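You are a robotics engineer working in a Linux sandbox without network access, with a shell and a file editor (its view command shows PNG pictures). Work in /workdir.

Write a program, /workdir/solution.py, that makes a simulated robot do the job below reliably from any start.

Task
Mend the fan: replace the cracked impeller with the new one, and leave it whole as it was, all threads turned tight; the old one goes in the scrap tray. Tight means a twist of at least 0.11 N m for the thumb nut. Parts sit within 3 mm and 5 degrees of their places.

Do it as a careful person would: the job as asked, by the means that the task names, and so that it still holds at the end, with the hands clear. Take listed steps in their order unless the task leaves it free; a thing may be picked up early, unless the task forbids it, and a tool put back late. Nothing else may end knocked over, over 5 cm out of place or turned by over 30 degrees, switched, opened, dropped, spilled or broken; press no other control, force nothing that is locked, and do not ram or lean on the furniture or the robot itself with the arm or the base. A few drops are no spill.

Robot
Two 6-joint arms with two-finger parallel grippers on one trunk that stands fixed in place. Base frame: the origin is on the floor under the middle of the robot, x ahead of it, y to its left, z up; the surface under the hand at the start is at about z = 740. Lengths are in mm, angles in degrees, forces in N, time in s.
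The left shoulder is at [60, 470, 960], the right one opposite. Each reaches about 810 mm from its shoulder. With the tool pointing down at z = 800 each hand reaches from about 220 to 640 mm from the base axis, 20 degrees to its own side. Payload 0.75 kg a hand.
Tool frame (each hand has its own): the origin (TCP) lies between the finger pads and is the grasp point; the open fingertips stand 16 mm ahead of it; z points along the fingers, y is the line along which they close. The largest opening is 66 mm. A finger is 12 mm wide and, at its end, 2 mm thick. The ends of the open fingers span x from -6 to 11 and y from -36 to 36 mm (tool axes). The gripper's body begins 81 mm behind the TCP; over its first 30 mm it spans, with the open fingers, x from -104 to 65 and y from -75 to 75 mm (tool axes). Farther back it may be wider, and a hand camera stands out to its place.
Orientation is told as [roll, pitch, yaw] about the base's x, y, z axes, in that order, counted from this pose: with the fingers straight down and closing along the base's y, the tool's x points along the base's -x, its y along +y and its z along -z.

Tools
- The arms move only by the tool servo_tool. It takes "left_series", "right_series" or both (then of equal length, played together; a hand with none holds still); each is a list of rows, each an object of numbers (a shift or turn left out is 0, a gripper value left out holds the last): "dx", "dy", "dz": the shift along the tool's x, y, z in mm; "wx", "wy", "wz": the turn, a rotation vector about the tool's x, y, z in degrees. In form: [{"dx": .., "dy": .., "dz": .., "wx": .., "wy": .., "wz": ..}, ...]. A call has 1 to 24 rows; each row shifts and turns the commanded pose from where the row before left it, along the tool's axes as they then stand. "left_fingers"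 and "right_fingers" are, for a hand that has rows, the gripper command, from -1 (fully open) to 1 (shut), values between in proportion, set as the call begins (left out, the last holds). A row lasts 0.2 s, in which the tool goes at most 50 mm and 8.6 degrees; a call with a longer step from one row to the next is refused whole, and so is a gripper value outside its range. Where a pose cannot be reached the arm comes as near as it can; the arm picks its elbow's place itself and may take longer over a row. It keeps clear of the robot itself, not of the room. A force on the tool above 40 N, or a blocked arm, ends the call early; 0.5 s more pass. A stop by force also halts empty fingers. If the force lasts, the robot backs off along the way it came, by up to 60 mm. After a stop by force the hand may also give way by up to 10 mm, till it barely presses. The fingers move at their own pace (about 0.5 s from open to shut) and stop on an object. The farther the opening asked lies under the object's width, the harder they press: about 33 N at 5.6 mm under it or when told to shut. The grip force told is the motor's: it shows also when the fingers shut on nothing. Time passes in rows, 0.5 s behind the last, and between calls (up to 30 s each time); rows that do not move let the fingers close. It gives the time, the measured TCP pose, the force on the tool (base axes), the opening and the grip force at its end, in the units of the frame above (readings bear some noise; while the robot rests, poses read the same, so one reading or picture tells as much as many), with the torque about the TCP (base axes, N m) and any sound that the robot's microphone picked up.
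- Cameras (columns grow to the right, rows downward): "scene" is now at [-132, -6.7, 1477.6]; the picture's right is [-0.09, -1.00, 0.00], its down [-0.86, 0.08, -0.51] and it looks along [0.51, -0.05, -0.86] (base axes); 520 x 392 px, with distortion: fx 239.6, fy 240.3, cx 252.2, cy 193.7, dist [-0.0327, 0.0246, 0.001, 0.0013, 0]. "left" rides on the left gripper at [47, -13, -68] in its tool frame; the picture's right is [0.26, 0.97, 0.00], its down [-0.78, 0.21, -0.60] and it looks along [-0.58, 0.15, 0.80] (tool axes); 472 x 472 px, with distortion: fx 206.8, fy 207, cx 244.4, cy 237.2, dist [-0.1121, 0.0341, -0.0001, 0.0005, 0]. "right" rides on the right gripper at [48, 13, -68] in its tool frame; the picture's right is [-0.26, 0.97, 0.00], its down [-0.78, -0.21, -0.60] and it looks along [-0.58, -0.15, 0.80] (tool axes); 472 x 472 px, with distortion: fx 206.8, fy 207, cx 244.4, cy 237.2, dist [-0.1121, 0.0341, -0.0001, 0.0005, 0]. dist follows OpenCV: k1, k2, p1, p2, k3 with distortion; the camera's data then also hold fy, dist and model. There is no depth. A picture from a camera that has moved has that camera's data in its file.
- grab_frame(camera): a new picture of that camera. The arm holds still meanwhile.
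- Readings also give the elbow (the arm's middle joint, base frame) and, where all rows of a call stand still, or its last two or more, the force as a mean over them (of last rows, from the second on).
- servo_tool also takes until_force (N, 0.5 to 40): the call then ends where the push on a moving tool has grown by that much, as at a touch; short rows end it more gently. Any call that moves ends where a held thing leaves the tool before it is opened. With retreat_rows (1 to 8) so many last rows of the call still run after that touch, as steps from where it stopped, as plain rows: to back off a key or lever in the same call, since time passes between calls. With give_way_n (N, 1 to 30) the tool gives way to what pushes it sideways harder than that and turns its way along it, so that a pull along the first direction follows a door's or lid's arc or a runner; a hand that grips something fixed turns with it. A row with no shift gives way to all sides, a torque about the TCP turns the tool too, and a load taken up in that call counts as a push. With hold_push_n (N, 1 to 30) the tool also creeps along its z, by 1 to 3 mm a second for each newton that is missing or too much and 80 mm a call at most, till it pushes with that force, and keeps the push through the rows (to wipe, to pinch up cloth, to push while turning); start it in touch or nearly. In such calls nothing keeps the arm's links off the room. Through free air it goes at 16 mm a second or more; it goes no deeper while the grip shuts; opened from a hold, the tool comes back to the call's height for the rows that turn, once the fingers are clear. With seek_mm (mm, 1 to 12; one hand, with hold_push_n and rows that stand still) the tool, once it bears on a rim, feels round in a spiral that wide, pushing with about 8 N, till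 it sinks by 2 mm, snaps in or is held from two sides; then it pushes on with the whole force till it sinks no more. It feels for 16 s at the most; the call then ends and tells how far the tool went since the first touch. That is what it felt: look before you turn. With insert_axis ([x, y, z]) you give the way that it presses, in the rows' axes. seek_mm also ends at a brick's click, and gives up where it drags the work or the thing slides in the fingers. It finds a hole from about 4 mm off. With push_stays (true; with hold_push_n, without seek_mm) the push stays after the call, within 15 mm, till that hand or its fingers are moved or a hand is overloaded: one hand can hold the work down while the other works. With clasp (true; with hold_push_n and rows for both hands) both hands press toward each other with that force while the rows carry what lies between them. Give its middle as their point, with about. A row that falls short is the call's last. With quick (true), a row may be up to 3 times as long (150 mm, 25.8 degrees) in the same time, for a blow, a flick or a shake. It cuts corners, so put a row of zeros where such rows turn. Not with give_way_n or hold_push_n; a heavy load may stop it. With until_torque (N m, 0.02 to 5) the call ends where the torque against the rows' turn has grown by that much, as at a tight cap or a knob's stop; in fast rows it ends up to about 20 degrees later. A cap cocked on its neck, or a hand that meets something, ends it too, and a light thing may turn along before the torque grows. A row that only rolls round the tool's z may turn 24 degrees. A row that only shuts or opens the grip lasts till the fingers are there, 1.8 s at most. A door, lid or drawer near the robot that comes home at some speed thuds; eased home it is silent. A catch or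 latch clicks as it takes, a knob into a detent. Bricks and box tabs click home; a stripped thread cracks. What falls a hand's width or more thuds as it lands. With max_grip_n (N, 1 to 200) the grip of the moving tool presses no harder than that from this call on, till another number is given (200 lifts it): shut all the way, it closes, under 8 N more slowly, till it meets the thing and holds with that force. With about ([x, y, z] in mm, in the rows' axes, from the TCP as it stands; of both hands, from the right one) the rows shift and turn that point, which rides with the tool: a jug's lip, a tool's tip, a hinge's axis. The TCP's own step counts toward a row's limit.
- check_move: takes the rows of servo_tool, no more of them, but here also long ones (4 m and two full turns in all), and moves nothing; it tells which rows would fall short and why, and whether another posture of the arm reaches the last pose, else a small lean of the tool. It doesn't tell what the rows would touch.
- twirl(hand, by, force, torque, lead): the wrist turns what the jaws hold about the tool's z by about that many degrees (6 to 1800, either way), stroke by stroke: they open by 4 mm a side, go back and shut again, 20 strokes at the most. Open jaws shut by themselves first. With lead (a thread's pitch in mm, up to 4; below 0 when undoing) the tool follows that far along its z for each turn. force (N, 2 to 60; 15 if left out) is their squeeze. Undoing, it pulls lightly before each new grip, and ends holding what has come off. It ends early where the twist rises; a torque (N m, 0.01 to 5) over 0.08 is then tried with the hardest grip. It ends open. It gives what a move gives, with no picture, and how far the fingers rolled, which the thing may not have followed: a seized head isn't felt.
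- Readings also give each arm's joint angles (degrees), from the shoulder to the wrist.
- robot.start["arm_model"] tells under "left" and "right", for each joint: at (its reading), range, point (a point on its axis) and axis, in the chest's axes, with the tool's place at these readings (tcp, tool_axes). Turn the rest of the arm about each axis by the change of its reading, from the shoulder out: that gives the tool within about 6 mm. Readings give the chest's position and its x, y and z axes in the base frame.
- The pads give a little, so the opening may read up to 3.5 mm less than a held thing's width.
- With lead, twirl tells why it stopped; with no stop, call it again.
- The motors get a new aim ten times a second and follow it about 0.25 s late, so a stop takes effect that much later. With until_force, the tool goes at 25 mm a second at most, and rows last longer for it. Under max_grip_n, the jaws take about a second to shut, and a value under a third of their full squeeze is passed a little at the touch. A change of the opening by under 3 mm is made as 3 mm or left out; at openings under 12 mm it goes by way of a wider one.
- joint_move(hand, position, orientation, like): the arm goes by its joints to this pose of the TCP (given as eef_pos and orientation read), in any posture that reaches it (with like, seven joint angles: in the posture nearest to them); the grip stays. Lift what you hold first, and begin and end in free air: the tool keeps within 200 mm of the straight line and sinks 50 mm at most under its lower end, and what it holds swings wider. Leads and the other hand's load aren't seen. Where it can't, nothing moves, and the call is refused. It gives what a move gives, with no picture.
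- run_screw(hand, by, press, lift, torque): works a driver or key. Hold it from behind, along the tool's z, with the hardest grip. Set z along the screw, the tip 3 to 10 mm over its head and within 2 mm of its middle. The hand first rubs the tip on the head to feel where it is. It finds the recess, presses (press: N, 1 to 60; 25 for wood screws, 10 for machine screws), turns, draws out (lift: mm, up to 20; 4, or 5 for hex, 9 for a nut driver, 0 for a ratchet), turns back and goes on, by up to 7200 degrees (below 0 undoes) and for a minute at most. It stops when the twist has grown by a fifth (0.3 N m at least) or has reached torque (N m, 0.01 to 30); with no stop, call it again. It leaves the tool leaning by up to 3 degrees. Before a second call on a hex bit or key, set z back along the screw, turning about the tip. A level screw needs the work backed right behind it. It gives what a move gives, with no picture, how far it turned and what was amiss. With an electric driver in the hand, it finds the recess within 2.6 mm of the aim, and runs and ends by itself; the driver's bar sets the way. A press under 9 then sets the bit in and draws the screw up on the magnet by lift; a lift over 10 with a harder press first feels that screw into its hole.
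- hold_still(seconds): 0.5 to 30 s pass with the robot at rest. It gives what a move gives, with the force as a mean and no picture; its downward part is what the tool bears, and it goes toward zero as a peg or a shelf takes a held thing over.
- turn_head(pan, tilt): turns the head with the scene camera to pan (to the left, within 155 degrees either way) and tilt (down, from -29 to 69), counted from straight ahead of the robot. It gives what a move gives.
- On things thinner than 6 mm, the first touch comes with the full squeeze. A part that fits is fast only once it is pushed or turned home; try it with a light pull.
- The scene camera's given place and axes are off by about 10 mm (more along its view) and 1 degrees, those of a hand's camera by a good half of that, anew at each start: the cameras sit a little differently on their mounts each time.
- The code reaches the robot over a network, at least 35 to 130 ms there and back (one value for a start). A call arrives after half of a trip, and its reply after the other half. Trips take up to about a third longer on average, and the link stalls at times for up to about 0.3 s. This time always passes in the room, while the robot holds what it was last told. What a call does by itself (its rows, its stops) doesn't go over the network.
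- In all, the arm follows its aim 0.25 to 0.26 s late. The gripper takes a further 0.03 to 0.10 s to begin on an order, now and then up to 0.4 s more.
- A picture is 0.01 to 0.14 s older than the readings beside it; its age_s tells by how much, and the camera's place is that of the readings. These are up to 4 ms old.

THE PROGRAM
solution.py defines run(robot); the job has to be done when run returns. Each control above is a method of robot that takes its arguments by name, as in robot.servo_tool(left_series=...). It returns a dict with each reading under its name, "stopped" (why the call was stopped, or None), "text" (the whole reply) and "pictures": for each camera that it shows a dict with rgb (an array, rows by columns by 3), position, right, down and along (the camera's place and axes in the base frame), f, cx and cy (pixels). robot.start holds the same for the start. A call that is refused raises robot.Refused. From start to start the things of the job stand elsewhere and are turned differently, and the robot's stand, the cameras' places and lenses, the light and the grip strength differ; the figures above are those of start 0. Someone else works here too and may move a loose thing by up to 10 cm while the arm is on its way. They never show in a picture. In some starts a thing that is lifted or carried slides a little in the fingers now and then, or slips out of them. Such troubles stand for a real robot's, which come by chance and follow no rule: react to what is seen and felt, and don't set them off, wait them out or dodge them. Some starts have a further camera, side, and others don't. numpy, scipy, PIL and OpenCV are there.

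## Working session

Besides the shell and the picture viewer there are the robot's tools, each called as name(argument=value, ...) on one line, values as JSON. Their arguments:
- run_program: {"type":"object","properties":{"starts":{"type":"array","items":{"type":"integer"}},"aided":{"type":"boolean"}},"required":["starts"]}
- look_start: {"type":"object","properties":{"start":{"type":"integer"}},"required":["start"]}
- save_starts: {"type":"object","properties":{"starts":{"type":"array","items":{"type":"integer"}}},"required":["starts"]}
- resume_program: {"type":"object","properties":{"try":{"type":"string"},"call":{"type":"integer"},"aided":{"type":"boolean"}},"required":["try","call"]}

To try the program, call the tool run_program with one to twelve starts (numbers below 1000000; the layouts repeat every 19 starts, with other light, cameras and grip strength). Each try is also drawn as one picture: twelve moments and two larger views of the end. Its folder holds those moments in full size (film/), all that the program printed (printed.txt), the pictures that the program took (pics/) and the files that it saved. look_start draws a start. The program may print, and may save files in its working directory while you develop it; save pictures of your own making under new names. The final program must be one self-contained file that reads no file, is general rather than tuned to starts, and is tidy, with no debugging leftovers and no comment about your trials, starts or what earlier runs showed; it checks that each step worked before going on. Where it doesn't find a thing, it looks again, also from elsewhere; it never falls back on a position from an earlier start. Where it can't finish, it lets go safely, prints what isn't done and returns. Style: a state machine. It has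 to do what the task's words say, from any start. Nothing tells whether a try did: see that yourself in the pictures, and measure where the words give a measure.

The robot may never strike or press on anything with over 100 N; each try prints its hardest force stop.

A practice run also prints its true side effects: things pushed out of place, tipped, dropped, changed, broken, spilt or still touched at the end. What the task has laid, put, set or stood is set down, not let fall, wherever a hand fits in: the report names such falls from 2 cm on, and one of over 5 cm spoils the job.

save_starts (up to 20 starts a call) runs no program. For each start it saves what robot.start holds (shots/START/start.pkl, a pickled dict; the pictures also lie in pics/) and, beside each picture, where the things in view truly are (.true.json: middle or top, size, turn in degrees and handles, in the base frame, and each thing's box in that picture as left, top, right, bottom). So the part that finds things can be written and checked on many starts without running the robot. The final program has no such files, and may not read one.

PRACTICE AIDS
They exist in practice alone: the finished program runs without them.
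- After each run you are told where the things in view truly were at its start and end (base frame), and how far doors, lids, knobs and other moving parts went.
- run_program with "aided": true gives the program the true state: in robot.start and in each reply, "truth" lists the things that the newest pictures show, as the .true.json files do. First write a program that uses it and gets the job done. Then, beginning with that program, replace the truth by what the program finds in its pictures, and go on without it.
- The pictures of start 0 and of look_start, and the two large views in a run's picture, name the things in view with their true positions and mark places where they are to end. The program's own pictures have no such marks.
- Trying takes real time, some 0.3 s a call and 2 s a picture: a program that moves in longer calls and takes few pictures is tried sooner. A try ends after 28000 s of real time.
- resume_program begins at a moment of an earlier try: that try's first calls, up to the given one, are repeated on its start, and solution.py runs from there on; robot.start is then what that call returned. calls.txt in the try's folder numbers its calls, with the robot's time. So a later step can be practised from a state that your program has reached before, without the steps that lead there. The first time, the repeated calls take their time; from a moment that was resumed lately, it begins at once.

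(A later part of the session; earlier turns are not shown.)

```bash
cd /workdir/dev; cat src/e_bench.py src/e_strays.py
```

```text
# ---------------------------------------------------------------- finding, taking and putting down

CLEAR_Z = TABLE_Z + 120
NEAREST_X = 250.0
EMPTY_WIDTH = 9.0
NEAR_HOLD, FAR_HOLD = (60.5, 40.5), (70.0, 52.0)
HOLD_LEAN, HOLD_ROLL = 33.0, 160.0
DIAGONAL = 33.8


class Bench:
    """The two arms, the things on the table, and the handling that all steps share."""

    def __init__(self, robot):
        self.robot = robot
        self.left, self.right = Arm(robot, 'left'), Arm(robot, 'right')
        self.left.other, self.right.other = self.right, self.left
        self.tray = Thing('scrap tray', (80, 80), 25, 'pale', 0.6)
        self.fan = Thing('fan', (110, 75), 89, 'pale', 0.55, closed_fan_edges, 'blue', (), 32, 13, range(-9, 10, 3), 4.0)
        self.guard = Thing('guard', (63.5,), 56, 'pale', 0.4, guard_edges, 'blue', GUARD_SOLIDS, 32, 13, np.arange(-15, 15, 1.5), 0.5)
        self.nut = Thing('thumb nut', (13,), 14, 'dark', 0.35, nut_edges, 'brightest', NUT_SOLIDS, 25, 9.5, most_tilt=90)
        self.old = Thing('cracked impeller', (48,), 32, 'yellow', 0.3, hub_edges, 'red', IMPELLER_SOLIDS, 26, 11)
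        self.new = Thing('new impeller', (48,), 32, 'blue', 0.35, hub_edges, 'blue', IMPELLER_SOLIDS, 26, 11)
        self.parts = (self.guard, self.old, self.new, self.nut)
        self.things = (self.tray, self.fan) + self.parts
        self.guard.on_fan = self.nut.on_fan = self.old.on_fan = True
        self.holding = False
        self.fan_way = []
        self.scene_error = np.eye(4)
        self.chance = np.random.default_rng(0)

    def arm_for(self, part):
        return self.left if part is self.old else self.right

    def on_table(self, but=None):
        return [t for t in self.things
                if t.pose is not None and not t.on_fan and t not in (but, self.left.load, self.right.load)]

    def set_guard(self, on):
        self.guard.on_fan = on
        self.fan.edges, self.fan.top = (closed_fan_edges, 89) if on else (open_fan_edges, 64)

    def seat(self, height):
        return raised(self.fan.pose, height)

    # seeing

    def spot(self, view, camera, thing, within=None):
        """Find a thing roughly by its colour and outline, anywhere or near its last place."""
        top = TopView(view, camera, min(0.7 * thing.top, 12 if thing is self.fan else 20))
        for other in self.on_table(but=thing):
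            if thing.colour in ('pale', 'dark') and not (thing is self.tray and other is self.old):
                top.blank(other.pose, np.add(other.half, 0 if len(other.half) == 2 else 6))
        allowed = top.xy[..., 0] < (700 if thing.colour == 'pale' else 800)
        if within:
            allowed &= norm(top.xy - thing.pose[:2, 3], axis=-1) < within
        period = {self.fan: 180, self.tray: 90}.get(thing, 1)
        score, pose = top.best(thing.colour, thing.half, np.arange(0, period, 5), allowed)
        note(spot=(thing.name, score, pose))
        if score < thing.least_score:
            return False
        yaw = 0.0 if thing.pose is None else yaw_of(thing.pose)
        thing.pose = flat(*pose[:3, 3], yaw + (wrap(yaw_of(pose) - yaw, period) if period > 1 else 0))
        return True

    def survey(self, things):
        """Look for things with the scene camera, the arms out of its way."""
        self.rest(self.right)
        self.rest(self.left)
        for pan, tilt in ((0, 55), (-15, 48), (15, 48)):
            self.robot.turn_head(pan=pan, tilt=tilt)
            view = View(self.robot.grab_frame(camera='scene')['pictures']['scene'])
            things = [t for t in things if not self.spot(view, self.scene_error @ view.pose, t)]
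            if not things:
                return
        raise Trouble('the %s is not to be seen' % things[0].name)

    def find(self, arm, thing):
        """Bring an empty hand over a thing on the table and locate it."""
        thing.lost_at = thing.pose
        for attempt in range(6):
            if attempt == 3:
                self.survey([thing])
            last = thing.pose
            above = last[:3, 3] + (0, 0, thing.top + (150 if thing.edges is None else 70) + 50 * (attempt % 3 == 2))
            self.travel(arm, reaching(arm.side, above, (0, 0, 70)[attempt % 3]), opening=66)
            view = arm.look()
            if self.spot(view, arm.pose @ arm.mount, thing, 170) and apart(last, thing.pose) < 45:
                if thing.edges is None or arm.track(view, thing, 25):
                    thing.lost_at = None
                    return view
        raise Trouble('the %s was not found' % thing.name)

    def watch(self, arm, thing, slack=2.0):
        """Look again at a thing that is close below the hand, and at what the hand holds."""
        self.check_load(arm)
        view = arm.look()
        if arm.load and not arm.gauge(view):
            raise Trouble('the %s does not sit in the fingers as it should' % arm.load.name)
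        if not (arm.track(view, thing, slack) or arm.track(view, thing, 12)):
            raise Trouble('the %s is not where it was' % thing.name)
        return view

    # moving

    def clear_height(self, arm, T):
        """How high the TCP has to be for the hand and its load to pass over what lies on the way to T."""
        if not arm.load:
            return CLEAR_Z + TIP
        way = np.linspace(arm.load_pose[:2, 3], (T @ arm.held)[:2, 3], 40)
        reach = max(arm.load.half[0], 40) + 20
        top = max([t.top for t in self.on_table() if t.gap(way).min() < reach], default=5)
        droop = arm.load.half[0] * norm(arm.load_pose[:2, 2])
        return TABLE_Z + top + 10 + droop + arm.pose[2, 3] - arm.load_pose[2, 3]

    def travel(self, arm, T, opening=None):
        """Go to T: up, across and down."""
        if apart(arm.pose, T) > 20:
            z = self.clear_height(arm, T)
            if arm.pose[2, 3] < z - 3:
                arm.move(raised(arm.pose, z - arm.pose[2, 3]), 12)
            if T[2, 3] < z:
                arm.move(raised(T, z - T[2, 3]))
        arm.move(T, 25 if apart(arm.pose, T) > 20 else 12)
        if opening is not None and abs(arm.width - opening) > 3:
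            arm.fingers(opening)
        self.check_load(arm)

    def rest(self, arm):
        if arm is self.left:
            self.stop_holding()
        place = SHOULDER[arm.side] * (1, 1.02, 1) + (340, 0, -25)
        if norm(apply(arm.pose, (0, 0, TIP)) - place) > 40:
            self.travel(arm, pointing(place, 0, 20))

    def check_load(self, arm):
        if arm.load and arm.width < EMPTY_WIDTH:
            raise Trouble('the %s slipped out of the fingers' % arm.load.name)

    # taking and putting

    def grasp_for(self, side, thing, poses, across=2.5):
        """Lean and tool pose, in the thing's axes, of the most upright grasp that reaches all its poses."""
        tip = apply(poses[0], (0, 0, thing.top - thing.depth))
        heading = heading_to(side, tip) * np.clip((tip[0] - NEAREST_X) / 70, 0, 1)
        for lean in range(0, 56, 2):
            for swing in sorted(range(-50, 51, 10), key=abs):
                grasp = inv(poses[0]) @ pointing(tip, heading + swing, lean, 0, across)
                if all(stretch(side, raised(pose, dz) @ grasp) < EASY_STRETCH for pose in poses for dz in (0, 30)):
                    return lean, grasp
        return 90, None

    def grip(self, arm, thing, grasp, height=None):
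        """Shut the fingers on a thing on the table, or on a part of the fan that sits at that height."""
        if grasp is None:
            raise Trouble('the %s is out of reach' % thing.name)

        def target():
            return (thing.pose if height is None else self.seat(height)) @ grasp
        seen = thing if height is None else self.fan
        self.travel(arm, raised(target(), thing.depth + 22), opening=thing.width + 20)
        self.watch(arm, seen, 3)
        arm.settle(raised(target(), thing.depth + 6), across=1.5, along=3)
        if arm.lower(raised(target(), 1), lag=3.5, step=6):
            raise Trouble('the fingers landed on something at the %s' % thing.name)
        self.watch(arm, seen, 1 if height is not None else 0)
        arm.settle(target(), along=1.2)
        thing.pose = target() @ inv(grasp)
        self.shut_on(arm, thing)

    def shut_on(self, arm, thing):
        arm.fingers(0)
        if not thing.width - 5 < arm.width < thing.width + 2:
            raise Trouble('the fingers did not get hold of the %s' % thing.name)

    def carry(self, arm, thing):
        """From here on the gripped thing rides with the hand."""
        held = inv(arm.pose) @ thing.pose
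        arm.load, arm.held = thing, frame((0, -apply(held, (0, 0, thing.top - thing.depth / 2))[1], 0)) @ held
        thing.on_fan = False

    def pick_up(self, arm, thing, grasp):
        self.grip(arm, thing, grasp)
        self.carry(arm, thing)
        arm.move(raised(arm.pose, 16), 4, free=False)
        self.check_load(arm)

    def lift_off(self, arm, impeller, grasp):
        self.grip(arm, impeller, grasp, IMPELLER_SEAT)
        self.carry(arm, impeller)
        arm.move(raised(arm.pose, SHAFT_TOP - IMPELLER_SEAT + 12), 4, free=False)
        self.watch(arm, self.fan, 3)

    def facing(self, arm, source, p):
        """The pose at p for a round thing, turned as far as the arm swings from source to there."""
        swing = heading_to(arm.side, p) - heading_to(arm.side, source[:3, 3])
        return flat(*p, yaw_of(source) + swing)

    def put_down(self, arm, pose):
        """Set the load down at pose and let go."""
        self.travel(arm, raised(pose, 14) @ inv(arm.held))
        arm.settle(raised(pose, 10) @ inv(arm.held), across=1.5, along=3, tries=4)
        landed = arm.lower(raised(pose, -15) @ inv(arm.held))
        self.check_load(arm)
        note(landed=arm.load_pose[2, 3] - pose[2, 3])
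        if not landed or arm.load_pose[2, 3] > pose[2, 3] + 15:
            raise Trouble('the %s did not come to stand where it should' % arm.load.name)
        self.let_go(arm)

    def let_go(self, arm, lost=False):
        """Open the fingers where they are and lift them clear."""
        load = arm.load
        if load:
            load.pose = flat(*arm.load_pose[:2, 3], TABLE_Z, yaw_of(arm.load_pose))
            if lost or load.lost_at is not None:
                load.lost_at = load.pose
        arm.load = None
        arm.slacken()
        arm.fingers(min(arm.width + 18, 66))
        arm.slacken()
        arm.move(raised(arm.pose, 35), 8, free=False)

    def free_spot(self, arm, thing, near):
        """A place on the table for a round thing, well within the arm's reach and clear of the others."""
        xy = grid(600, 10)[:, :2]
        reach = norm(xy - SHOULDER[arm.side][:2], axis=1)
        gaps = [t.gap(xy) for t in self.on_table(but=thing)] + [footprint_gap(pose, self.fan.half, xy) for pose in self.fan_way]
        own_side = (xy[:, 1] - self.fan.pose[1, 3]) * np.sign(SHOULDER[arm.side][1])
        room = np.min(gaps + [xy[:, 0] - NEAREST_X, 720 - xy[:, 0], 620 - abs(xy[:, 1]), own_side], 0)
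        cost = norm(xy - near[:2, 3], axis=1) + 12 * np.maximum(max(thing.half[0], 30) + 55 - room, 0)
        cost += 20 * np.maximum(abs(reach - 440) - 100, 0)
        return np.r_[xy[cost.argmin()], TABLE_Z]

    def park(self, arm):
        """Stand the load on a free spot; the hand leans so that one that is held askew comes upright."""
        here, axis = arm.load_pose, arm.held[:3, 2]
        spot = self.free_spot(arm, arm.load, here)
        pose = self.facing(arm, here, spot)
        if arm.load.lost_at is not None:
            lean = min(bearing((-axis[2], -axis[0])), 44) if abs(axis[1]) < 0.7 else 0
            R = (pointing(spot, heading_to(arm.side, spot), lean) @ arm.held)[:3, :3]
            pose = frame(spot + (0, 0, arm.load.half[0] * norm(R[:2, 2])), R)
        self.put_down(arm, pose)

    # holding the housing down

    def hold_pose(self, corner):
        """The left hand's pose for pressing on the plate, on the diagonal that points to its shoulder."""
        to_shoulder = apply(inv(self.fan.pose), SHOULDER['left'])
        tip = apply(self.fan.pose, (*(np.sign(to_shoulder[:2]) * corner), PLATE_TOP + 3))
        return pointing(tip, heading_to('left', tip), HOLD_LEAN, HOLD_ROLL, 3.3)

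    def hold_fan(self, corner, newtons):
        """Press the housing onto the table with the left fingertips."""
        arm = self.left

        def backed_off(distance):
            return self.hold_pose(corner) @ frame((0, 0, -distance))
        self.stop_holding()
        self.travel(arm, raised(self.hold_pose(corner), 115), opening=0)
        self.watch(arm, self.fan, 12)
        arm.move(backed_off(50), 12)
        self.holding = True
        arm.move(backed_off(14), 8)
        arm.settle(raised(self.hold_pose(corner), 8), across=1.5, along=3, tries=5)
        landed = arm.lower(raised(self.hold_pose(corner), -12), lag=3.0, step=3.0)
        if not landed or abs(arm.pose[2, 3] - self.hold_pose(corner)[2, 3]) > 7 or not arm.press(newtons):
            raise Trouble('the left hand does not bear on the plate')

    def stop_holding(self):
        if self.holding:
            self.holding = False
            self.left.slacken()
            self.left.move(self.left.pose @ frame((0, 0, -60)), 10, free=False)


# ---------------------------------------------------------------- parts that were dropped

def tilts(most, step):
    """Turns that tip the vertical every way, by up to that angle."""
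    return [turn(angle * way) for angle in np.arange(0, most + 1, step)
            for way in ring(1, 0, int(1 + 360 * np.sin(np.radians(angle)) / step))[:, :3]]


def refine(shots, thing, pose, edges, reaches, spread=4.0):
    """Fit a pose, tilt and all, to pairs of view and camera pose: the share of edges in the better views, and the pose."""
    cov, shares = np.diag(spread * np.array([1, 1, 1, 3, 3, 1])) ** 2, []

    def shifted(x):
        return pose @ flat(0, 0, thing.top) @ twist(x) @ flat(0, 0, -thing.top)
    for view, camera in shots:
        img = view.shade(thing.shade)
        if edges is thing.edges:
            pose = pose @ search(view, img, inv(camera) @ pose, edges, grid(0, 1), thing.yaws)[1]
        x, cov, share = fit(view, img, lambda x: inv(camera) @ shifted(x), edges, cov + 1.5 * np.eye(6), np.zeros(6), reaches)
        pose = shifted(x)
        shares.append(share)
    return np.mean(sorted(shares)[-2:]), pose


def locate(shots, thing, place):
    """The pose of a part that lies tilted or on top of something within 70 mm of place, or None."""
    rough_edges = knob_edges if thing.edges is guard_edges else thing.edges
    shifts, guesses = grid(70, 2.0, np.arange(-24, 35, 11.5)), []
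    for k, (view, camera) in enumerate(shots):
        for R in tilts(thing.most_tilt, 22):
            pose = frame((*place[:2, 3], TABLE_Z + thing.top + 24), R) @ flat(0, 0, -thing.top, yaw_of(thing.pose))
            score, shift = search(view, view.shade(thing.shade), inv(camera) @ pose, rough_edges, shifts @ pose[:3, :3])
            guesses.append((score, shots[k:] + shots[:k], pose @ shift))
    results = []
    for _, ordered, pose in sorted(guesses, key=first)[-14:]:
        for edges in (rough_edges, thing.edges, thing.edges):
            for reaches in ((6, 4, 3, 2), (3, 2, 1.5)):
                share, pose = refine(ordered, thing, pose, edges, reaches)
        results.append((share, pose))
    share, pose = max(results, key=first)
    note(located=(share, pose, tilt_of(pose)))
    if share < 0.72:
        return None
    return pose if pose[2, 2] > 0 else pose @ flat(0, 0, thing.top) @ frame(R=turn((180, 0, 0)))


class Retriever(Bench):
    """Finds parts that have gone astray and stands them on the table again."""

    def retrieve(self):
        for _ in range(6):
            strays = [part for part in self.parts if part.lost_at is not None]
            if not strays:
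                return
            self.retrieve_part(strays[0])
        raise Trouble('the %s does not come to stand' % strays[0].name)

    def retrieve_part(self, part):
        """Take one step towards having the part upright on the table or in its place on the fan."""
        arm = self.arm_for(part)
        impeller = next((t for t in (self.old, self.new) if t.on_fan), None)
        may_be_hidden = part is self.nut and impeller is not None
        self.rest(arm.other)
        found = self.hunt(arm, part, 2 if may_be_hidden else 8)
        height, off_axis, level = part.pose[2, 3] - TABLE_Z, apart(part.pose, self.fan.pose), tilt_of(part.pose) < 10
        seat = {self.guard: GUARD_SEAT, self.nut: SHAFT_TOP * may_be_hidden}.get(part, IMPELLER_SEAT)
        room = min(t.gap(part.pose[:2, 3]) for t in self.on_table(but=part)) - part.half[0]
        note(stray=(part.name, found, height, off_axis, tilt_of(part.pose), room))
        if found and level and off_axis < 4 and height < seat + 4:
            part.on_fan, part.lost_at = True, None
            self.set_guard(self.guard.on_fan)
        elif found and level and height < 6 and room > 25:
            part.pose, part.lost_at = flat(*part.pose[:2, 3], TABLE_Z, yaw_of(part.pose)), None
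        elif may_be_hidden and (not found or off_axis < 56):
            self.take_impeller_off(impeller)
            part.lost_at = self.fan.pose
        elif found:
            self.pick_stray(arm, part)
            self.park(arm)
        else:
            raise Trouble('the %s is lost' % part.name)

    def take_impeller_off(self, impeller):
        arm = self.arm_for(impeller)
        self.rest(arm.other)
        self.find(arm, self.fan)
        self.lift_off(arm, impeller, self.grasp_for(arm.side, impeller, [self.seat(IMPELLER_SEAT)])[1])
        self.park(arm)

    def hiding_places(self, arm, part):
        yield part.lost_at
        if self.spot(arm.look(), arm.pose @ arm.mount, part, 250):
            yield part.pose
        yield from [self.fan.pose @ flat(x, 0) for x in (70, -70)]
        yield from [t.pose for t in self.on_table(but=part) if t in self.parts and stretch(arm.side, t.pose @ frame(R=DOWN)) < 640]
        self.survey([part])
        yield part.pose

    def hunt(self, arm, part, most_places):
        """Look at one place after another, from three sides each."""
        part.pose = part.lost_at
        for place in islice(self.hiding_places(arm, part), most_places):
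            self.travel(arm, reaching(arm.side, (*place[:2, 3], TABLE_Z + part.top + 100)), opening=66)
            views = []
            for roll in (-120, 120, 0):
                arm.roll(roll)
                views.append((arm.look(), arm.q))
                arm.track(views[-1][0], self.fan, 3)
            pose = locate([(view, tool_at(arm.side, q + arm.offset) @ arm.mount) for view, q in views], part, place)
            if pose is not None:
                part.pose, part.lost_at = pose, flat(*pose[:2, 3], TABLE_Z, yaw_of(pose))
                return True
        return False

    def relief(self, points, but):
        """The height of whatever stands under the points."""
        x, y, _ = abs(apply(inv(self.fan.pose), points)).T
        r = np.hypot(x, y)
        levels = [((x < 112) & (y < 77), PLATE_TOP), ((abs(x - 108) < 4) & (y < 77), FLANGE_TOP), (r < 21, IMPELLER_SEAT),
                  (abs(r - 58) < 4, SHROUD_TOP), (r < 5, SHAFT_TOP), (abs(self.tray.gap(points) + 2) < 5, self.tray.top)]
        levels += [(t.gap(points) < 0, 0.6 * t.top) for t in self.on_table(but=but) if t in self.parts]
        return TABLE_Z + np.max([where * height for where, height in levels], 0)

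    def stray_grasps(self, part):
        """Tool poses that shut across a tilted part, each with the width it would hold and how little it is liked."""
        axis, middle = part.pose[:3, 2], apply(part.pose, (0, 0, part.top - part.depth / 2))
        for R, up in product(tilts(48, 8), (axis, -axis)):
            z = -R[:, 2]
            angle = np.degrees(np.arccos(np.clip(-z @ up, -1, 1)))
            if not 3 < angle < part.most_tilt + 3:
                continue
            y = np.cross(up, z) / norm(np.cross(up, z))
            ways = [(y, middle, part.width, 0.3 * angle)]
            if angle > 82:
                ways += [(s * np.cross(y, z), apply(part.pose, (0, 0, part.top / 2)), part.top, 60) for s in (1, -1)]
            for (y, at, width, cost), across in product(ways, (3.0, -1.0)):
                T = frame(at, np.c_[np.cross(y, z), y, z]) @ frame((-across, 0, part.depth / 2 - TIP))
                yield T, width, cost + 0.5 * tilt_of(R) + 40 * abs(y[2]) - 2 * across

    def pick_stray(self, arm, part):
        """Grip a part as it lies, with the fingers as clear of the housing as can be, and lift it."""
        choices = []
        for T, width, cost in self.stray_grasps(part):
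            if stretch(arm.side, T) < EASY_STRETCH + 10 and abs(joints_for(arm.side, T)[5]) < 170:
                for margin in (10, 18):
                    points = apply(T, hand_points(width + margin))
                    clashes = (points[:, 2] < self.relief(points, part)).sum()
                    choices.append((cost - margin + 4 * clashes + self.chance.uniform(0, 8), T, width, margin))
        if not choices:
            raise Trouble('the %s is out of reach' % part.name)
        cost, T, width, margin = min(choices, key=first)
        note(choice=(cost, tilt_of(T @ frame(R=DOWN)), joints_for(arm.side, T)[5], width, margin, len(choices)))
        grasp = inv(part.pose) @ T
        arm.move(raised(T, max(CLEAR_Z - T[2, 3], 50)))
        arm.fingers(width + margin)
        for height in (40, 22):
            arm.settle(raised(part.pose @ grasp, height), across=1.5, along=3)
            view = arm.look()
            arm.track(view, self.fan, 1)
            share, pose = refine([(view, arm.pose @ arm.mount)], part, part.pose, part.edges, (6, 4, 3, 2, 1.5), 2.0)
            note(glimpse=(share, pose[:3, 3] - part.pose[:3, 3]))
            if share > 0.6:
                grasp = inv(pose) @ frame(apply(pose - part.pose, (0, 0, part.top))) @ part.pose @ grasp
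                part.pose = pose
        arm.settle(raised(part.pose @ grasp, 16), across=1.0, along=3)
        arm.lower(part.pose @ grasp, lag=3.0, step=4.0)
        note(short=arm.pose[:3, 3] - (part.pose @ grasp)[:3, 3])
        arm.fingers(0)
        if not 11 < arm.width < part.width + 6:
            raise Trouble('the fingers did not get hold of the %s' % part.name)
        self.carry(arm, part)
        arm.move(raised(arm.pose, 50), 4, free=False)
        self.check_load(arm)
```

```bash
cd /workdir/dev; cat src/f_job.py wrap.py xdrop.py
```

```text
# ---------------------------------------------------------------- the job

STROKE = 150.0
TIGHT = 0.2
OFFSETS = [(0.0, 0.0)] + [(r * np.cos(a), r * np.sin(a)) for r, n in ((1.5, 6), (3.0, 8)) for a in np.arange(n) * 2 * np.pi / n]


class Job(Retriever):
    """The states of the job. Each checks its own result and returns the next state."""

    def __init__(self, robot):
        super().__init__(robot)
        self.home = None
        self.calibrated = set()

    def look_around(self):
        for arm in (self.left, self.right):
            if arm not in self.calibrated:
                if not arm.calibrate():
                    self.travel(arm, reaching(arm.side, SHOULDER[arm.side] * (1, 0.6, 1) + (380, 0, -30)), opening=66)
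                    if not arm.calibrate():
                        raise Trouble('the %s camera does not show its fingers' % arm.side)
                self.calibrated.add(arm)
        self.survey([self.tray, self.fan, self.new])
        return self.bring_fan_in

    # the fan is moved to where both hands can work on it, and back at the end

    def nearer_arm(self, *poses):
        return min((self.right, self.left), key=lambda arm: max(stretch(arm.side, pose @ frame(R=DOWN)) for pose in poses))

    def work_place(self):
        """The pose for the fan that suits both arms best and can be reached without touching the tray."""
        fan, (hx, hy) = self.fan.pose, self.fan.half
        rim = np.array([(x, y, 0) for x in np.linspace(-hx, hx, 9) for y in np.linspace(-hy, hy, 7) if abs(x) == hx or abs(y) == hy])
        xy = np.vstack([fan[:2, 3], grid(100, 10)[:, :2] + (400, -60)])
        shifts, to_left = xy - fan[:2, 3], SHOULDER['left'][:2] - xy

        def room(shift, yaw):
            return self.tray.gap(apply(fan @ flat(0, 0, 0, yaw), rim)[None, :, :2] + shift[:, None]).min(1)
        room_now = min(room(shifts[:1], 0)[0], 30)
        base = 0.02 * norm(shifts, axis=1) + 0.3 * np.maximum(abs(norm(to_left, axis=1) - 625) - 12, 0)
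        base += 0.4 * np.maximum(norm(SHOULDER['right'][:2] - xy, axis=1) - 540, 0) + np.maximum(380 - xy[:, 0], 0)
        best = (np.inf, fan)
        for yaw in range(-60, 61, 6):
            skew = abs(abs(wrap(bearing(to_left.T) - yaw_of(fan) - yaw, 180)) - DIAGONAL)
            cost = base + 0.05 * abs(yaw) + 0.6 * np.maximum(skew - 10, 0) + 0.3 * np.maximum(35 - room(shifts, yaw), 0)
            cost += sum(2 * np.maximum(room_now - 3 - room(t * shifts, t * yaw), 0) for t in (0.25, 0.5, 0.75, 1))
            cost[0] -= 5 * (yaw == 0)
            if cost.min() < best[0]:
                best = (cost.min(), flat(*xy[cost.argmin()], TABLE_Z, yaw_of(fan) + yaw))
        return best[1]

    def clear_way(self, goal):
        """Move the new impeller aside if the fan would come too near it on its way to goal."""
        new = self.new
        self.fan_way = [between(self.fan.pose, goal, t) for t in np.linspace(0, 1, 6)]
        gaps = [footprint_gap(pose, self.fan.half, new.pose[:2, 3]) - new.half[0] for pose in self.fan_way]
        if not new.on_fan and min(gaps) < min(gaps[0] - 2, 35):
            self.rest(self.left)
            self.find(self.right, new)
            self.pick_up(self.right, new, self.grasp_for('right', new, [new.pose])[1])
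            self.park(self.right)

    def shift_fan(self, goal):
        """Carry the closed fan by its knob, just above the table."""
        arm = self.nearer_arm(self.fan.pose, goal)
        self.rest(arm.other)
        self.find(arm, self.fan)
        self.pick_up(arm, self.fan, self.grasp_for(arm.side, self.fan, [self.fan.pose, goal])[1])
        arm.move(raised(goal, 14) @ inv(arm.held), 12)
        self.put_down(arm, goal)
        self.find(arm, self.fan)

    def fan_is_at(self, goal, distance, angle):
        return apart(self.fan.pose, goal) < distance and abs(wrap(yaw_of(self.fan.pose) - yaw_of(goal))) < angle

    def bring_fan_in(self):
        seen, arm = self.fan.pose, self.nearer_arm(self.fan.pose)
        self.rest(arm.other)
        self.find(arm, self.fan)
        if self.home is None and apart(seen, self.fan.pose) < 35:
            self.scene_error = frame(self.fan.pose[:3, 3] - seen[:3, 3])
            for thing in (self.tray, self.new):
                thing.pose = self.scene_error @ thing.pose
        if self.home is None:
            self.home = self.fan.pose
        goal = self.work_place()
        note(work=goal)
        if not self.fan_is_at(goal, 1, 1):
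            self.clear_way(goal)
            self.shift_fan(goal)
            if not self.fan_is_at(goal, 15, 8):
                raise Trouble('the fan did not get to the work place')
        self.fan_way = []
        return self.pull_guard

    def put_fan_back(self):
        self.find(self.nearer_arm(self.fan.pose), self.fan)
        for _ in range(3):
            if self.fan_is_at(self.home, 8, 3):
                break
            self.shift_fan(self.home)
        if not self.fan_is_at(self.home, 20, 10):
            raise Trouble('the fan is not back in its place')
        return self.stand_clear

    def stand_clear(self):
        self.rest(self.right)
        self.rest(self.left)

    # the guard

    def pull_guard(self):
        arm, guard = self.right, self.guard
        if not guard.on_fan:
            return self.undo_nut
        self.rest(arm)
        self.hold_fan(NEAR_HOLD, 28)
        away = heading_to('left', self.fan.pose[:3, 3])
        grasp = pointing((0, 0, guard.top - guard.depth), away + 20 - yaw_of(self.fan.pose))
        self.travel(arm, raised(self.seat(GUARD_SEAT) @ grasp, 80), opening=66)
        self.watch(arm, self.fan, 5)
        self.grip(arm, guard, grasp, GUARD_SEAT)
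        start, arm.heard = arm.pose, ''
        held = inv(start) @ guard.pose
        with suppress(Stopped):
            for _ in range(16):
                pull = -arm.force[2]
                if 'pop' in arm.heard or arm.pose[2, 3] > start[2, 3] + 12 or pull > 34:
                    break
                sideways = 1.5 * (pull > 12) * np.array([np.cos(np.radians(away)), np.sin(np.radians(away))])
                arm.push((*sideways, 3.5))
                note(pull=-arm.force[2])
                if self.left.force[2] > 33:
                    self.left.press(28)
        if 'pop' not in arm.heard and (abs(arm.force[2]) > 8 or arm.pose[2, 3] < start[2, 3] + 5):
            raise Trouble('the guard does not come off')
        guard.pose = arm.pose @ held
        self.carry(arm, guard)
        self.set_guard(False)
        arm.move(raised(start, 44), 8)
        self.watch(arm, self.fan, 4)
        self.park(arm)
        return self.undo_nut

    def fit_guard(self):
        arm, guard = self.right, self.guard
        if guard.on_fan:
            self.pull_guard()
        self.rest(self.left)
        self.find(arm, guard)
        self.fetch(guard)
        self.hover(72)
        self.line_up(SHROUD_TOP + 8)
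        arm.heard = ''
        self.insert(SHROUD_TOP + 4, GUARD_SEAT + 4.5)
        with suppress(Stopped):
            for newtons in (12, 20, 26, 31, 35, 38):
                arm.press(newtons, (0, 0, 0))
                note(pushed=(arm.force[2], self.load_height(), arm.heard))
                if 'snap' in arm.heard:
                    break
        if 'snap' not in arm.heard:
            raise Trouble('the guard did not snap home')
        self.let_go(arm)
        self.set_guard(True)
        return self.put_fan_back

    # lining a part up with the shaft

    def fetch(self, thing, across=2.5):
        """Pick up a thing just found, with the right hand upright; a far one is first brought nearer."""
        arm = self.right
        lean, grasp = self.grasp_for('right', thing, [thing.pose], across)
        if lean > 4:
            self.pick_up(arm, thing, grasp)
            self.park(arm)
            self.find(arm, thing)
            lean, grasp = self.grasp_for('right', thing, [thing.pose], across)
        self.pick_up(arm, thing, grasp)

    def load_height(self):
        return self.right.load_pose[2, 3] - TABLE_Z

    def over_shaft(self, height, offset=(0, 0)):
        """The right hand's pose with its load level over the shaft, its underside at that height."""
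        arm = self.right
        yaw = yaw_of(self.fan.pose if arm.load is self.guard else arm.load_pose)
        return flat(*(self.fan.pose[:2, 3] + offset), TABLE_Z + height, yaw) @ inv(arm.held)

    def hover(self, height):
        arm = self.right
        above = self.facing(arm, arm.load_pose, self.seat(height)[:3, 3]) @ inv(arm.held)
        self.travel(arm, self.over_shaft(height) if arm.load is self.guard else above)
        self.watch(arm, self.fan, 4)

    def line_up(self, height):
        arm = self.right
        arm.settle(self.over_shaft(height), across=1.5, point=arm.held[:3, 3])
        self.watch(arm, self.fan, 1)

    def insert(self, above, inside):
        """Lower the load from the height above until it is under the height inside, trying round about."""
        arm = self.right
        for offset in OFFSETS:
            arm.settle(self.over_shaft(above, offset), across=0.6, point=arm.held[:3, 3])
            arm.lower(self.over_shaft(inside - 4, offset), lag=3.0)
            self.check_load(arm)
            note(insert=(offset, self.load_height()))
            if self.load_height() < inside:
                return offset
            arm.move(self.over_shaft(above, offset), 4, free=False)
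        raise Trouble('the %s does not go on' % arm.load.name)

    # the impellers

    def scrap_old(self):
        arm, old, tray = self.left, self.old, self.tray
        self.stop_holding()
        self.rest(self.right)
        self.find(arm, tray)
        self.find(arm, self.fan if old.on_fan else old)
        source = self.seat(IMPELLER_SEAT) if old.on_fan else old.pose
        goal = self.facing(arm, source, tray.pose[:3, 3] + (0, 0, 4))
        grasp = self.grasp_for('left', old, [source, goal])[1]
        if old.on_fan:
            self.lift_off(arm, old, grasp)
        else:
            self.pick_up(arm, old, grasp)
        self.put_down(arm, goal)
        view = self.find(arm, tray)
        if not self.spot(view, arm.pose @ arm.mount, old, 120) or tray.gap(old.pose[:2, 3]) > -45:
            raise Trouble('the cracked impeller is not in the tray')
        return self.fit_new

    def fit_new(self):
        arm, new = self.right, self.new
        if new.on_fan:
            return self.do_up_nut
        self.rest(self.left)
        self.find(arm, new)
        self.fetch(new)
        self.hover(SHAFT_TOP + 14)
        self.line_up(SHAFT_TOP + 6)
        offset = self.insert(SHAFT_TOP + 4, SHAFT_TOP - 7)
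        arm.lower(self.over_shaft(IMPELLER_SEAT - 8, offset), lag=3.5, step=3.0)
        note(down=self.load_height())
        self.let_go(arm)
        self.height_on_shaft(new, IMPELLER_SEAT, 3, most=IMPELLER_SEAT + 3)
        return self.do_up_nut

    def height_on_shaft(self, thing, about, slack=1, most=np.inf):
        """The height at which the right camera sees a part on the shaft; the part counts as lost if it is not there."""
        thing.on_fan, thing.lost_at = False, self.fan.pose
        view = self.watch(self.right, self.fan, slack)
        img, edges = view.shade(thing.shade), nut_top_edges if thing is self.nut else hub_edges
        T = inv(self.right.pose @ self.right.mount) @ self.seat(about)
        rough = search(view, img, T, edges, grid(0, 1, np.arange(-8, 12, 0.5)))[1]
        x, _, share = fit(view, img, lambda x: T @ frame(x), edges, np.diag([0.5, 0.5, 5.0]) ** 2, rough[:3, 3], (2, 1.5))
        note(height=(thing.name, share, x + (0, 0, about)))
        if share < 0.5 or about + x[2] > most:
            raise Trouble('the %s does not sit on the shaft as it should' % thing.name)
        thing.on_fan, thing.lost_at = True, None
        return about + x[2]

    # the nut

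    def nut_pose(self, height, roll):
        """The right hand upright on the shaft's axis, round the nut at that height, with its last joint at roll."""
        tip = self.seat(height + self.nut.top - self.nut.depth)[:3, 3]
        T = pointing(tip, heading_to('right', tip), across=0)
        return T @ frame(R=turn((0, 0, roll - joints_for('right', T)[5])))

    def reach_round_nut(self, roll):
        """Bring the open right fingers round the nut on the shaft; gives the nut's height."""
        arm = self.right
        self.travel(arm, self.nut_pose(NUT_SEAT + 60, roll), opening=40)
        self.watch(arm, self.fan, 5)
        arm.settle(self.nut_pose(NUT_SEAT + 22, roll), across=1.5, along=3)
        height = self.height_on_shaft(self.nut, NUT_SEAT + 3)
        if arm.lower(self.nut_pose(height + 1, roll), lag=3.5, step=6):
            raise Trouble('the fingers landed on something at the nut')
        return height

    def regrip_nut(self, height, roll):
        """Take a new grip on the nut with the last joint at roll; gives the nut's height."""
        arm = self.right
        if arm.width < 32:
            arm.slacken()
            arm.fingers(40)
            arm.slacken()
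        arm.roll(roll)
        height = max(self.height_on_shaft(self.nut, height), NUT_SEAT)
        arm.settle(self.nut_pose(height, roll), across=0.9)
        self.shut_on(arm, self.nut)
        return height

    def nut_is_free(self):
        """Pull lightly at the gripped nut; a free one is left lifted."""
        arm = self.right
        start = arm.pose
        for rise, least in ((6, 1.0), (9, 3.0), (12, 6.5)):
            arm.move(raised(start, rise), free=False)
            note(rise=(rise, arm.pose[2, 3] - start[2, 3], arm.force[2]))
            if arm.pose[2, 3] < start[2, 3] + least:
                arm.move(start, free=False)
                return False
        return True

    def undo_nut(self):
        arm, nut = self.right, self.nut
        if not nut.on_fan:
            return self.scrap_old
        self.hold_fan(FAR_HOLD, 19)
        height = self.reach_round_nut(STROKE)
        for _ in range(16):
            height = self.regrip_nut(height, STROKE)
            arm.roll(-STROKE)
            nut.pose = self.seat(height)
            self.carry(arm, nut)
            arm.load, nut.on_fan = None, True
            if height > SHAFT_TOP - 2.2 and self.nut_is_free():
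                arm.load, nut.on_fan = nut, False
                arm.move(raised(arm.pose, 8), 8)
                arm.roll(0)
                self.watch(arm, self.fan, 2)
                self.park(arm)
                return self.scrap_old
        raise Trouble('the nut does not come off')

    def start_nut(self):
        """Set the nut on the shaft and turn it until the thread holds it."""
        arm, nut = self.right, self.nut
        self.find(arm, nut)
        self.fetch(nut, across=0)
        self.hover(SHAFT_TOP + 16)
        for offset in OFFSETS[:7]:
            arm.roll(-STROKE)
            self.line_up(SHAFT_TOP + 6)
            arm.settle(self.over_shaft(SHAFT_TOP + 3.5, offset), across=0.6, point=arm.held[:3, 3])
            arm.lower(self.over_shaft(SHAFT_TOP - 8, offset), lag=2.0, step=1.5)
            note(insert=(offset, self.load_height()))
            arm.roll(STROKE, 12)
            self.check_load(arm)
            if not self.nut_is_free():
                arm.load, nut.on_fan = None, True
                return
        raise Trouble('the nut does not take the thread')

    def twist_on_nut(self):
        arm, readings = self.right, []
        for _ in range(3):
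            arm.send([arm.aim])
            readings.append(arm.torque[2])
        note(twist=(np.mean(readings), arm.aim[5] - arm.q[5], arm.q[5]))
        return np.mean(readings)

    def tighten(self):
        """Turn on in small steps; gives the greatest twist that the nut took."""
        arm, most = self.right, 0.0
        self.left.press(19)
        for _ in range(15):
            if most < TIGHT and arm.aim[5] < STROKE + 15:
                arm.roll(arm.aim[5] + 2.5)
                if arm.torque[2] > max(most, 0.12):
                    most = max(most, self.twist_on_nut())
        return most

    def do_up_nut(self):
        arm = self.right
        if not self.new.on_fan:
            return self.fit_new
        self.rest(arm)
        self.hold_fan(FAR_HOLD, 19)
        if self.nut.on_fan:
            height = self.reach_round_nut(-STROKE)
        else:
            self.start_nut()
            height = SHAFT_TOP - 1
        wanted = TIGHT
        for _ in range(16):
            height = self.regrip_nut(height, -STROKE)
            if height > SHAFT_TOP - 1.5:
                arm.push((0, 0, -3))
            try:
                arm.roll(STROKE - 10, 12 if height > NUT_SEAT + 2.2 else 4, until_torque=0.07)
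                seated = arm.torque[2] > 0.08
            except Stopped:
                seated = True
            if seated and self.tighten() < wanted:
                wanted = max(wanted - 0.025, 0.15)
            elif seated:
                arm.roll(arm.aim[5] - 1.5)
                self.let_go(arm)
                self.height_on_shaft(self.nut, NUT_SEAT, 2, most=NUT_SEAT + 2.5)
                self.stop_holding()
                return self.fit_guard
        raise Trouble('the nut does not get tight')

    # after trouble

    def may_be_fast(self, arm):
        """Whether the load is so far down on the fan that its thread or its clips may have taken."""
        limit = {self.nut: SHAFT_TOP + 1, self.guard: SHROUD_TOP}.get(arm.load, 0)
        return apart(arm.load_pose, self.fan.pose) < 6 and arm.load_pose[2, 3] < TABLE_Z + limit

    def free_hands(self):
        """Put down what is held, and bring both hands off the work."""
        for arm in (self.right, self.left):
            load = arm.load
            arm.doubt()
            if load and arm.width > EMPTY_WIDTH and not self.may_be_fast(arm):
                self.park(arm)
            elif arm is self.left and self.holding:
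                self.stop_holding()
            elif load or arm.pose[2, 3] < CLEAR_Z:
                self.let_go(arm, lost=True)


def run(robot):
    job = Job(robot)
    state, failures, troubled = job.look_around, Counter(), False
    while state and failures[state] < 8:
        try:
            note(state=state.__name__)
            if troubled:
                job.free_hands()
                job.retrieve()
            state, troubled = state(), False
        except (Trouble, robot.Refused) as trouble:
            print('%s: %s' % (state.__name__, trouble))
            note(trouble=str(trouble))
            failures[state] += 1
            troubled = True
    if state:
        print('not done: %s and what follows' % state.__name__)
        for last_step in (job.free_hands, job.free_hands, job.stand_clear):
            with suppress(Trouble, robot.Refused):
                last_step()

import pickle, time, traceback, sys, copy, base64
_LOG = []
def _snapshot(job):
    plain = lambda o: {k: copy.deepcopy(v) for k, v in vars(o).items() if isinstance(v, (np.ndarray, float, int, bool, str, type(None)))}
    return dict(job=plain(job), arms=[plain(a) for a in (job.left, job.right)], things=[plain(t) for t in job.things])
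def note(**kw):
    if 'state' in kw: kw['snap'] = _snapshot(sys._getframe(1).f_locals['job'])
    if _LOG: _LOG[-1][3].setdefault('n', []).append(kw)
    if 'trouble' in kw:
        print('   at call', len(_LOG) - 1)
        if sum('trouble' in k for e in _LOG for k in e[3].get('n', [])) >= MAX_TROUBLE: raise SystemExit
    if kw.get('state') == STOP_AT: raise SystemExit
class Logged:
    def __init__(self, robot):
        self.r = robot; self.start = robot.start; self.Refused = robot.Refused; _LOG.clear(); _LOG.append(('start', {}, robot.start, {}))
        if 'RESUME' in globals():
            self.start = dict(RESUME['start'])
    def __getattr__(self, name):
        def call(**kw):
            t = time.process_time(); x = getattr(self.r, name)(**kw); _LOG.append((name, kw, x, {'cpu': t})); return x
        return call
if 'RESUME_B64' in globals():
    RESUME = pickle.loads(base64.b64decode(RESUME_B64))
    def look_around(self):
        s = RESUME['snap']; vars(self).update(s['job'])
        for o, d in zip((self.left, self.right) + self.things, s['arms'] + s['things']): vars(o).update(d)
        self.set_guard(self.guard.on_fan); self.calibrated = {self.left, self.right}
        return getattr(self, RESUME['state'])
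    Job.look_around = look_around
_run = run
def run(robot):
    t0 = time.time()
    try: _run(Logged(robot))
    except SystemExit: pass
    except Exception: print(traceback.format_exc()[-700:])
    finally:
        for e in _LOG:
            for p in (e[2].get('pictures') or {}).values():
                if isinstance(p.get('rgb'), np.ndarray): p['rgb'] = cv2.imencode('.jpg', p['rgb'], [cv2.IMWRITE_JPEG_QUALITY, 97, cv2.IMWRITE_JPEG_SAMPLING_FACTOR, cv2.IMWRITE_JPEG_SAMPLING_FACTOR_444])[1].tobytes()
        pickle.dump(_LOG, open('log.pkl', 'wb')); print('real', round(time.time() - t0), 'calls', len(_LOG) - 1, 'cpu', round(time.process_time()))
_fit_new = Job.fit_new
def _drop(self, arm, thing, rng):
    self.rest(arm.other); self.find(arm, thing)
    if arm is self.right: self.fetch(thing, 0 if thing is self.nut else 2.5)
    else: self.pick_up(arm, thing, self.grasp_for('left', thing, [thing.pose, self.seat(40)])[1])
    lined = rng.random() < (0.5 if thing is self.nut else 0.3)
    r, a = (rng.uniform(0, 3) if lined else rng.uniform(6, 105)), rng.uniform(0, 6.28)
    if arm is self.left: a = np.radians(heading_to('left', self.fan.pose[:3, 3]) + 180 + rng.uniform(-50, 50))
    p = self.fan.pose[:3, 3] + (r * np.cos(a), r * np.sin(a), 74)
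    self.travel(arm, self.facing(arm, arm.load_pose, p) @ inv(arm.held))
    with suppress(Trouble): self.watch(arm, self.fan, 4)
    if lined: arm.settle(self.facing(arm, arm.load_pose, p - (0, 0, 12)) @ inv(arm.held), 1.0)
    with suppress(Trouble): arm.fingers(thing.width + 6)
    thing.pose = flat(*arm.load_pose[:2, 3], TABLE_Z); arm.load = None
    note(dropped=(thing.name, r, thing.pose))
    self.travel(arm, reaching(arm.side, thing.pose[:3, 3] + (0, 0, 95 + thing.top)), opening=66)
    for roll in (-120, 0, 120):
        arm.roll(roll); view = arm.look(); arm.track(view, self.fan, 3); note(sample=thing.name, cam=arm.pose @ arm.mount, fan=self.fan.pose)
    arm.roll(0); thing.on_fan = True
def fit_new(self):
    rng = np.random.default_rng(int(abs(self.robot.start['left_eef_pos'][0] * 1000 + self.robot.start['right_eef_pos'][1] * 77)))
    if rng.random() < 0.5:
        _fit_new(self); order = [self.nut, self.guard]
    else: order = [[self.new, self.nut], [self.nut, self.new], [self.new, self.guard]][rng.integers(3)]
    for thing in order + [self.old] * (rng.random() < 0.5):
        try: _drop(self, self.left if thing is self.old else self.right, thing, rng)
        except Trouble as t: print('x', t); break
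    raise SystemExit
Job.fit_new = fit_new
```

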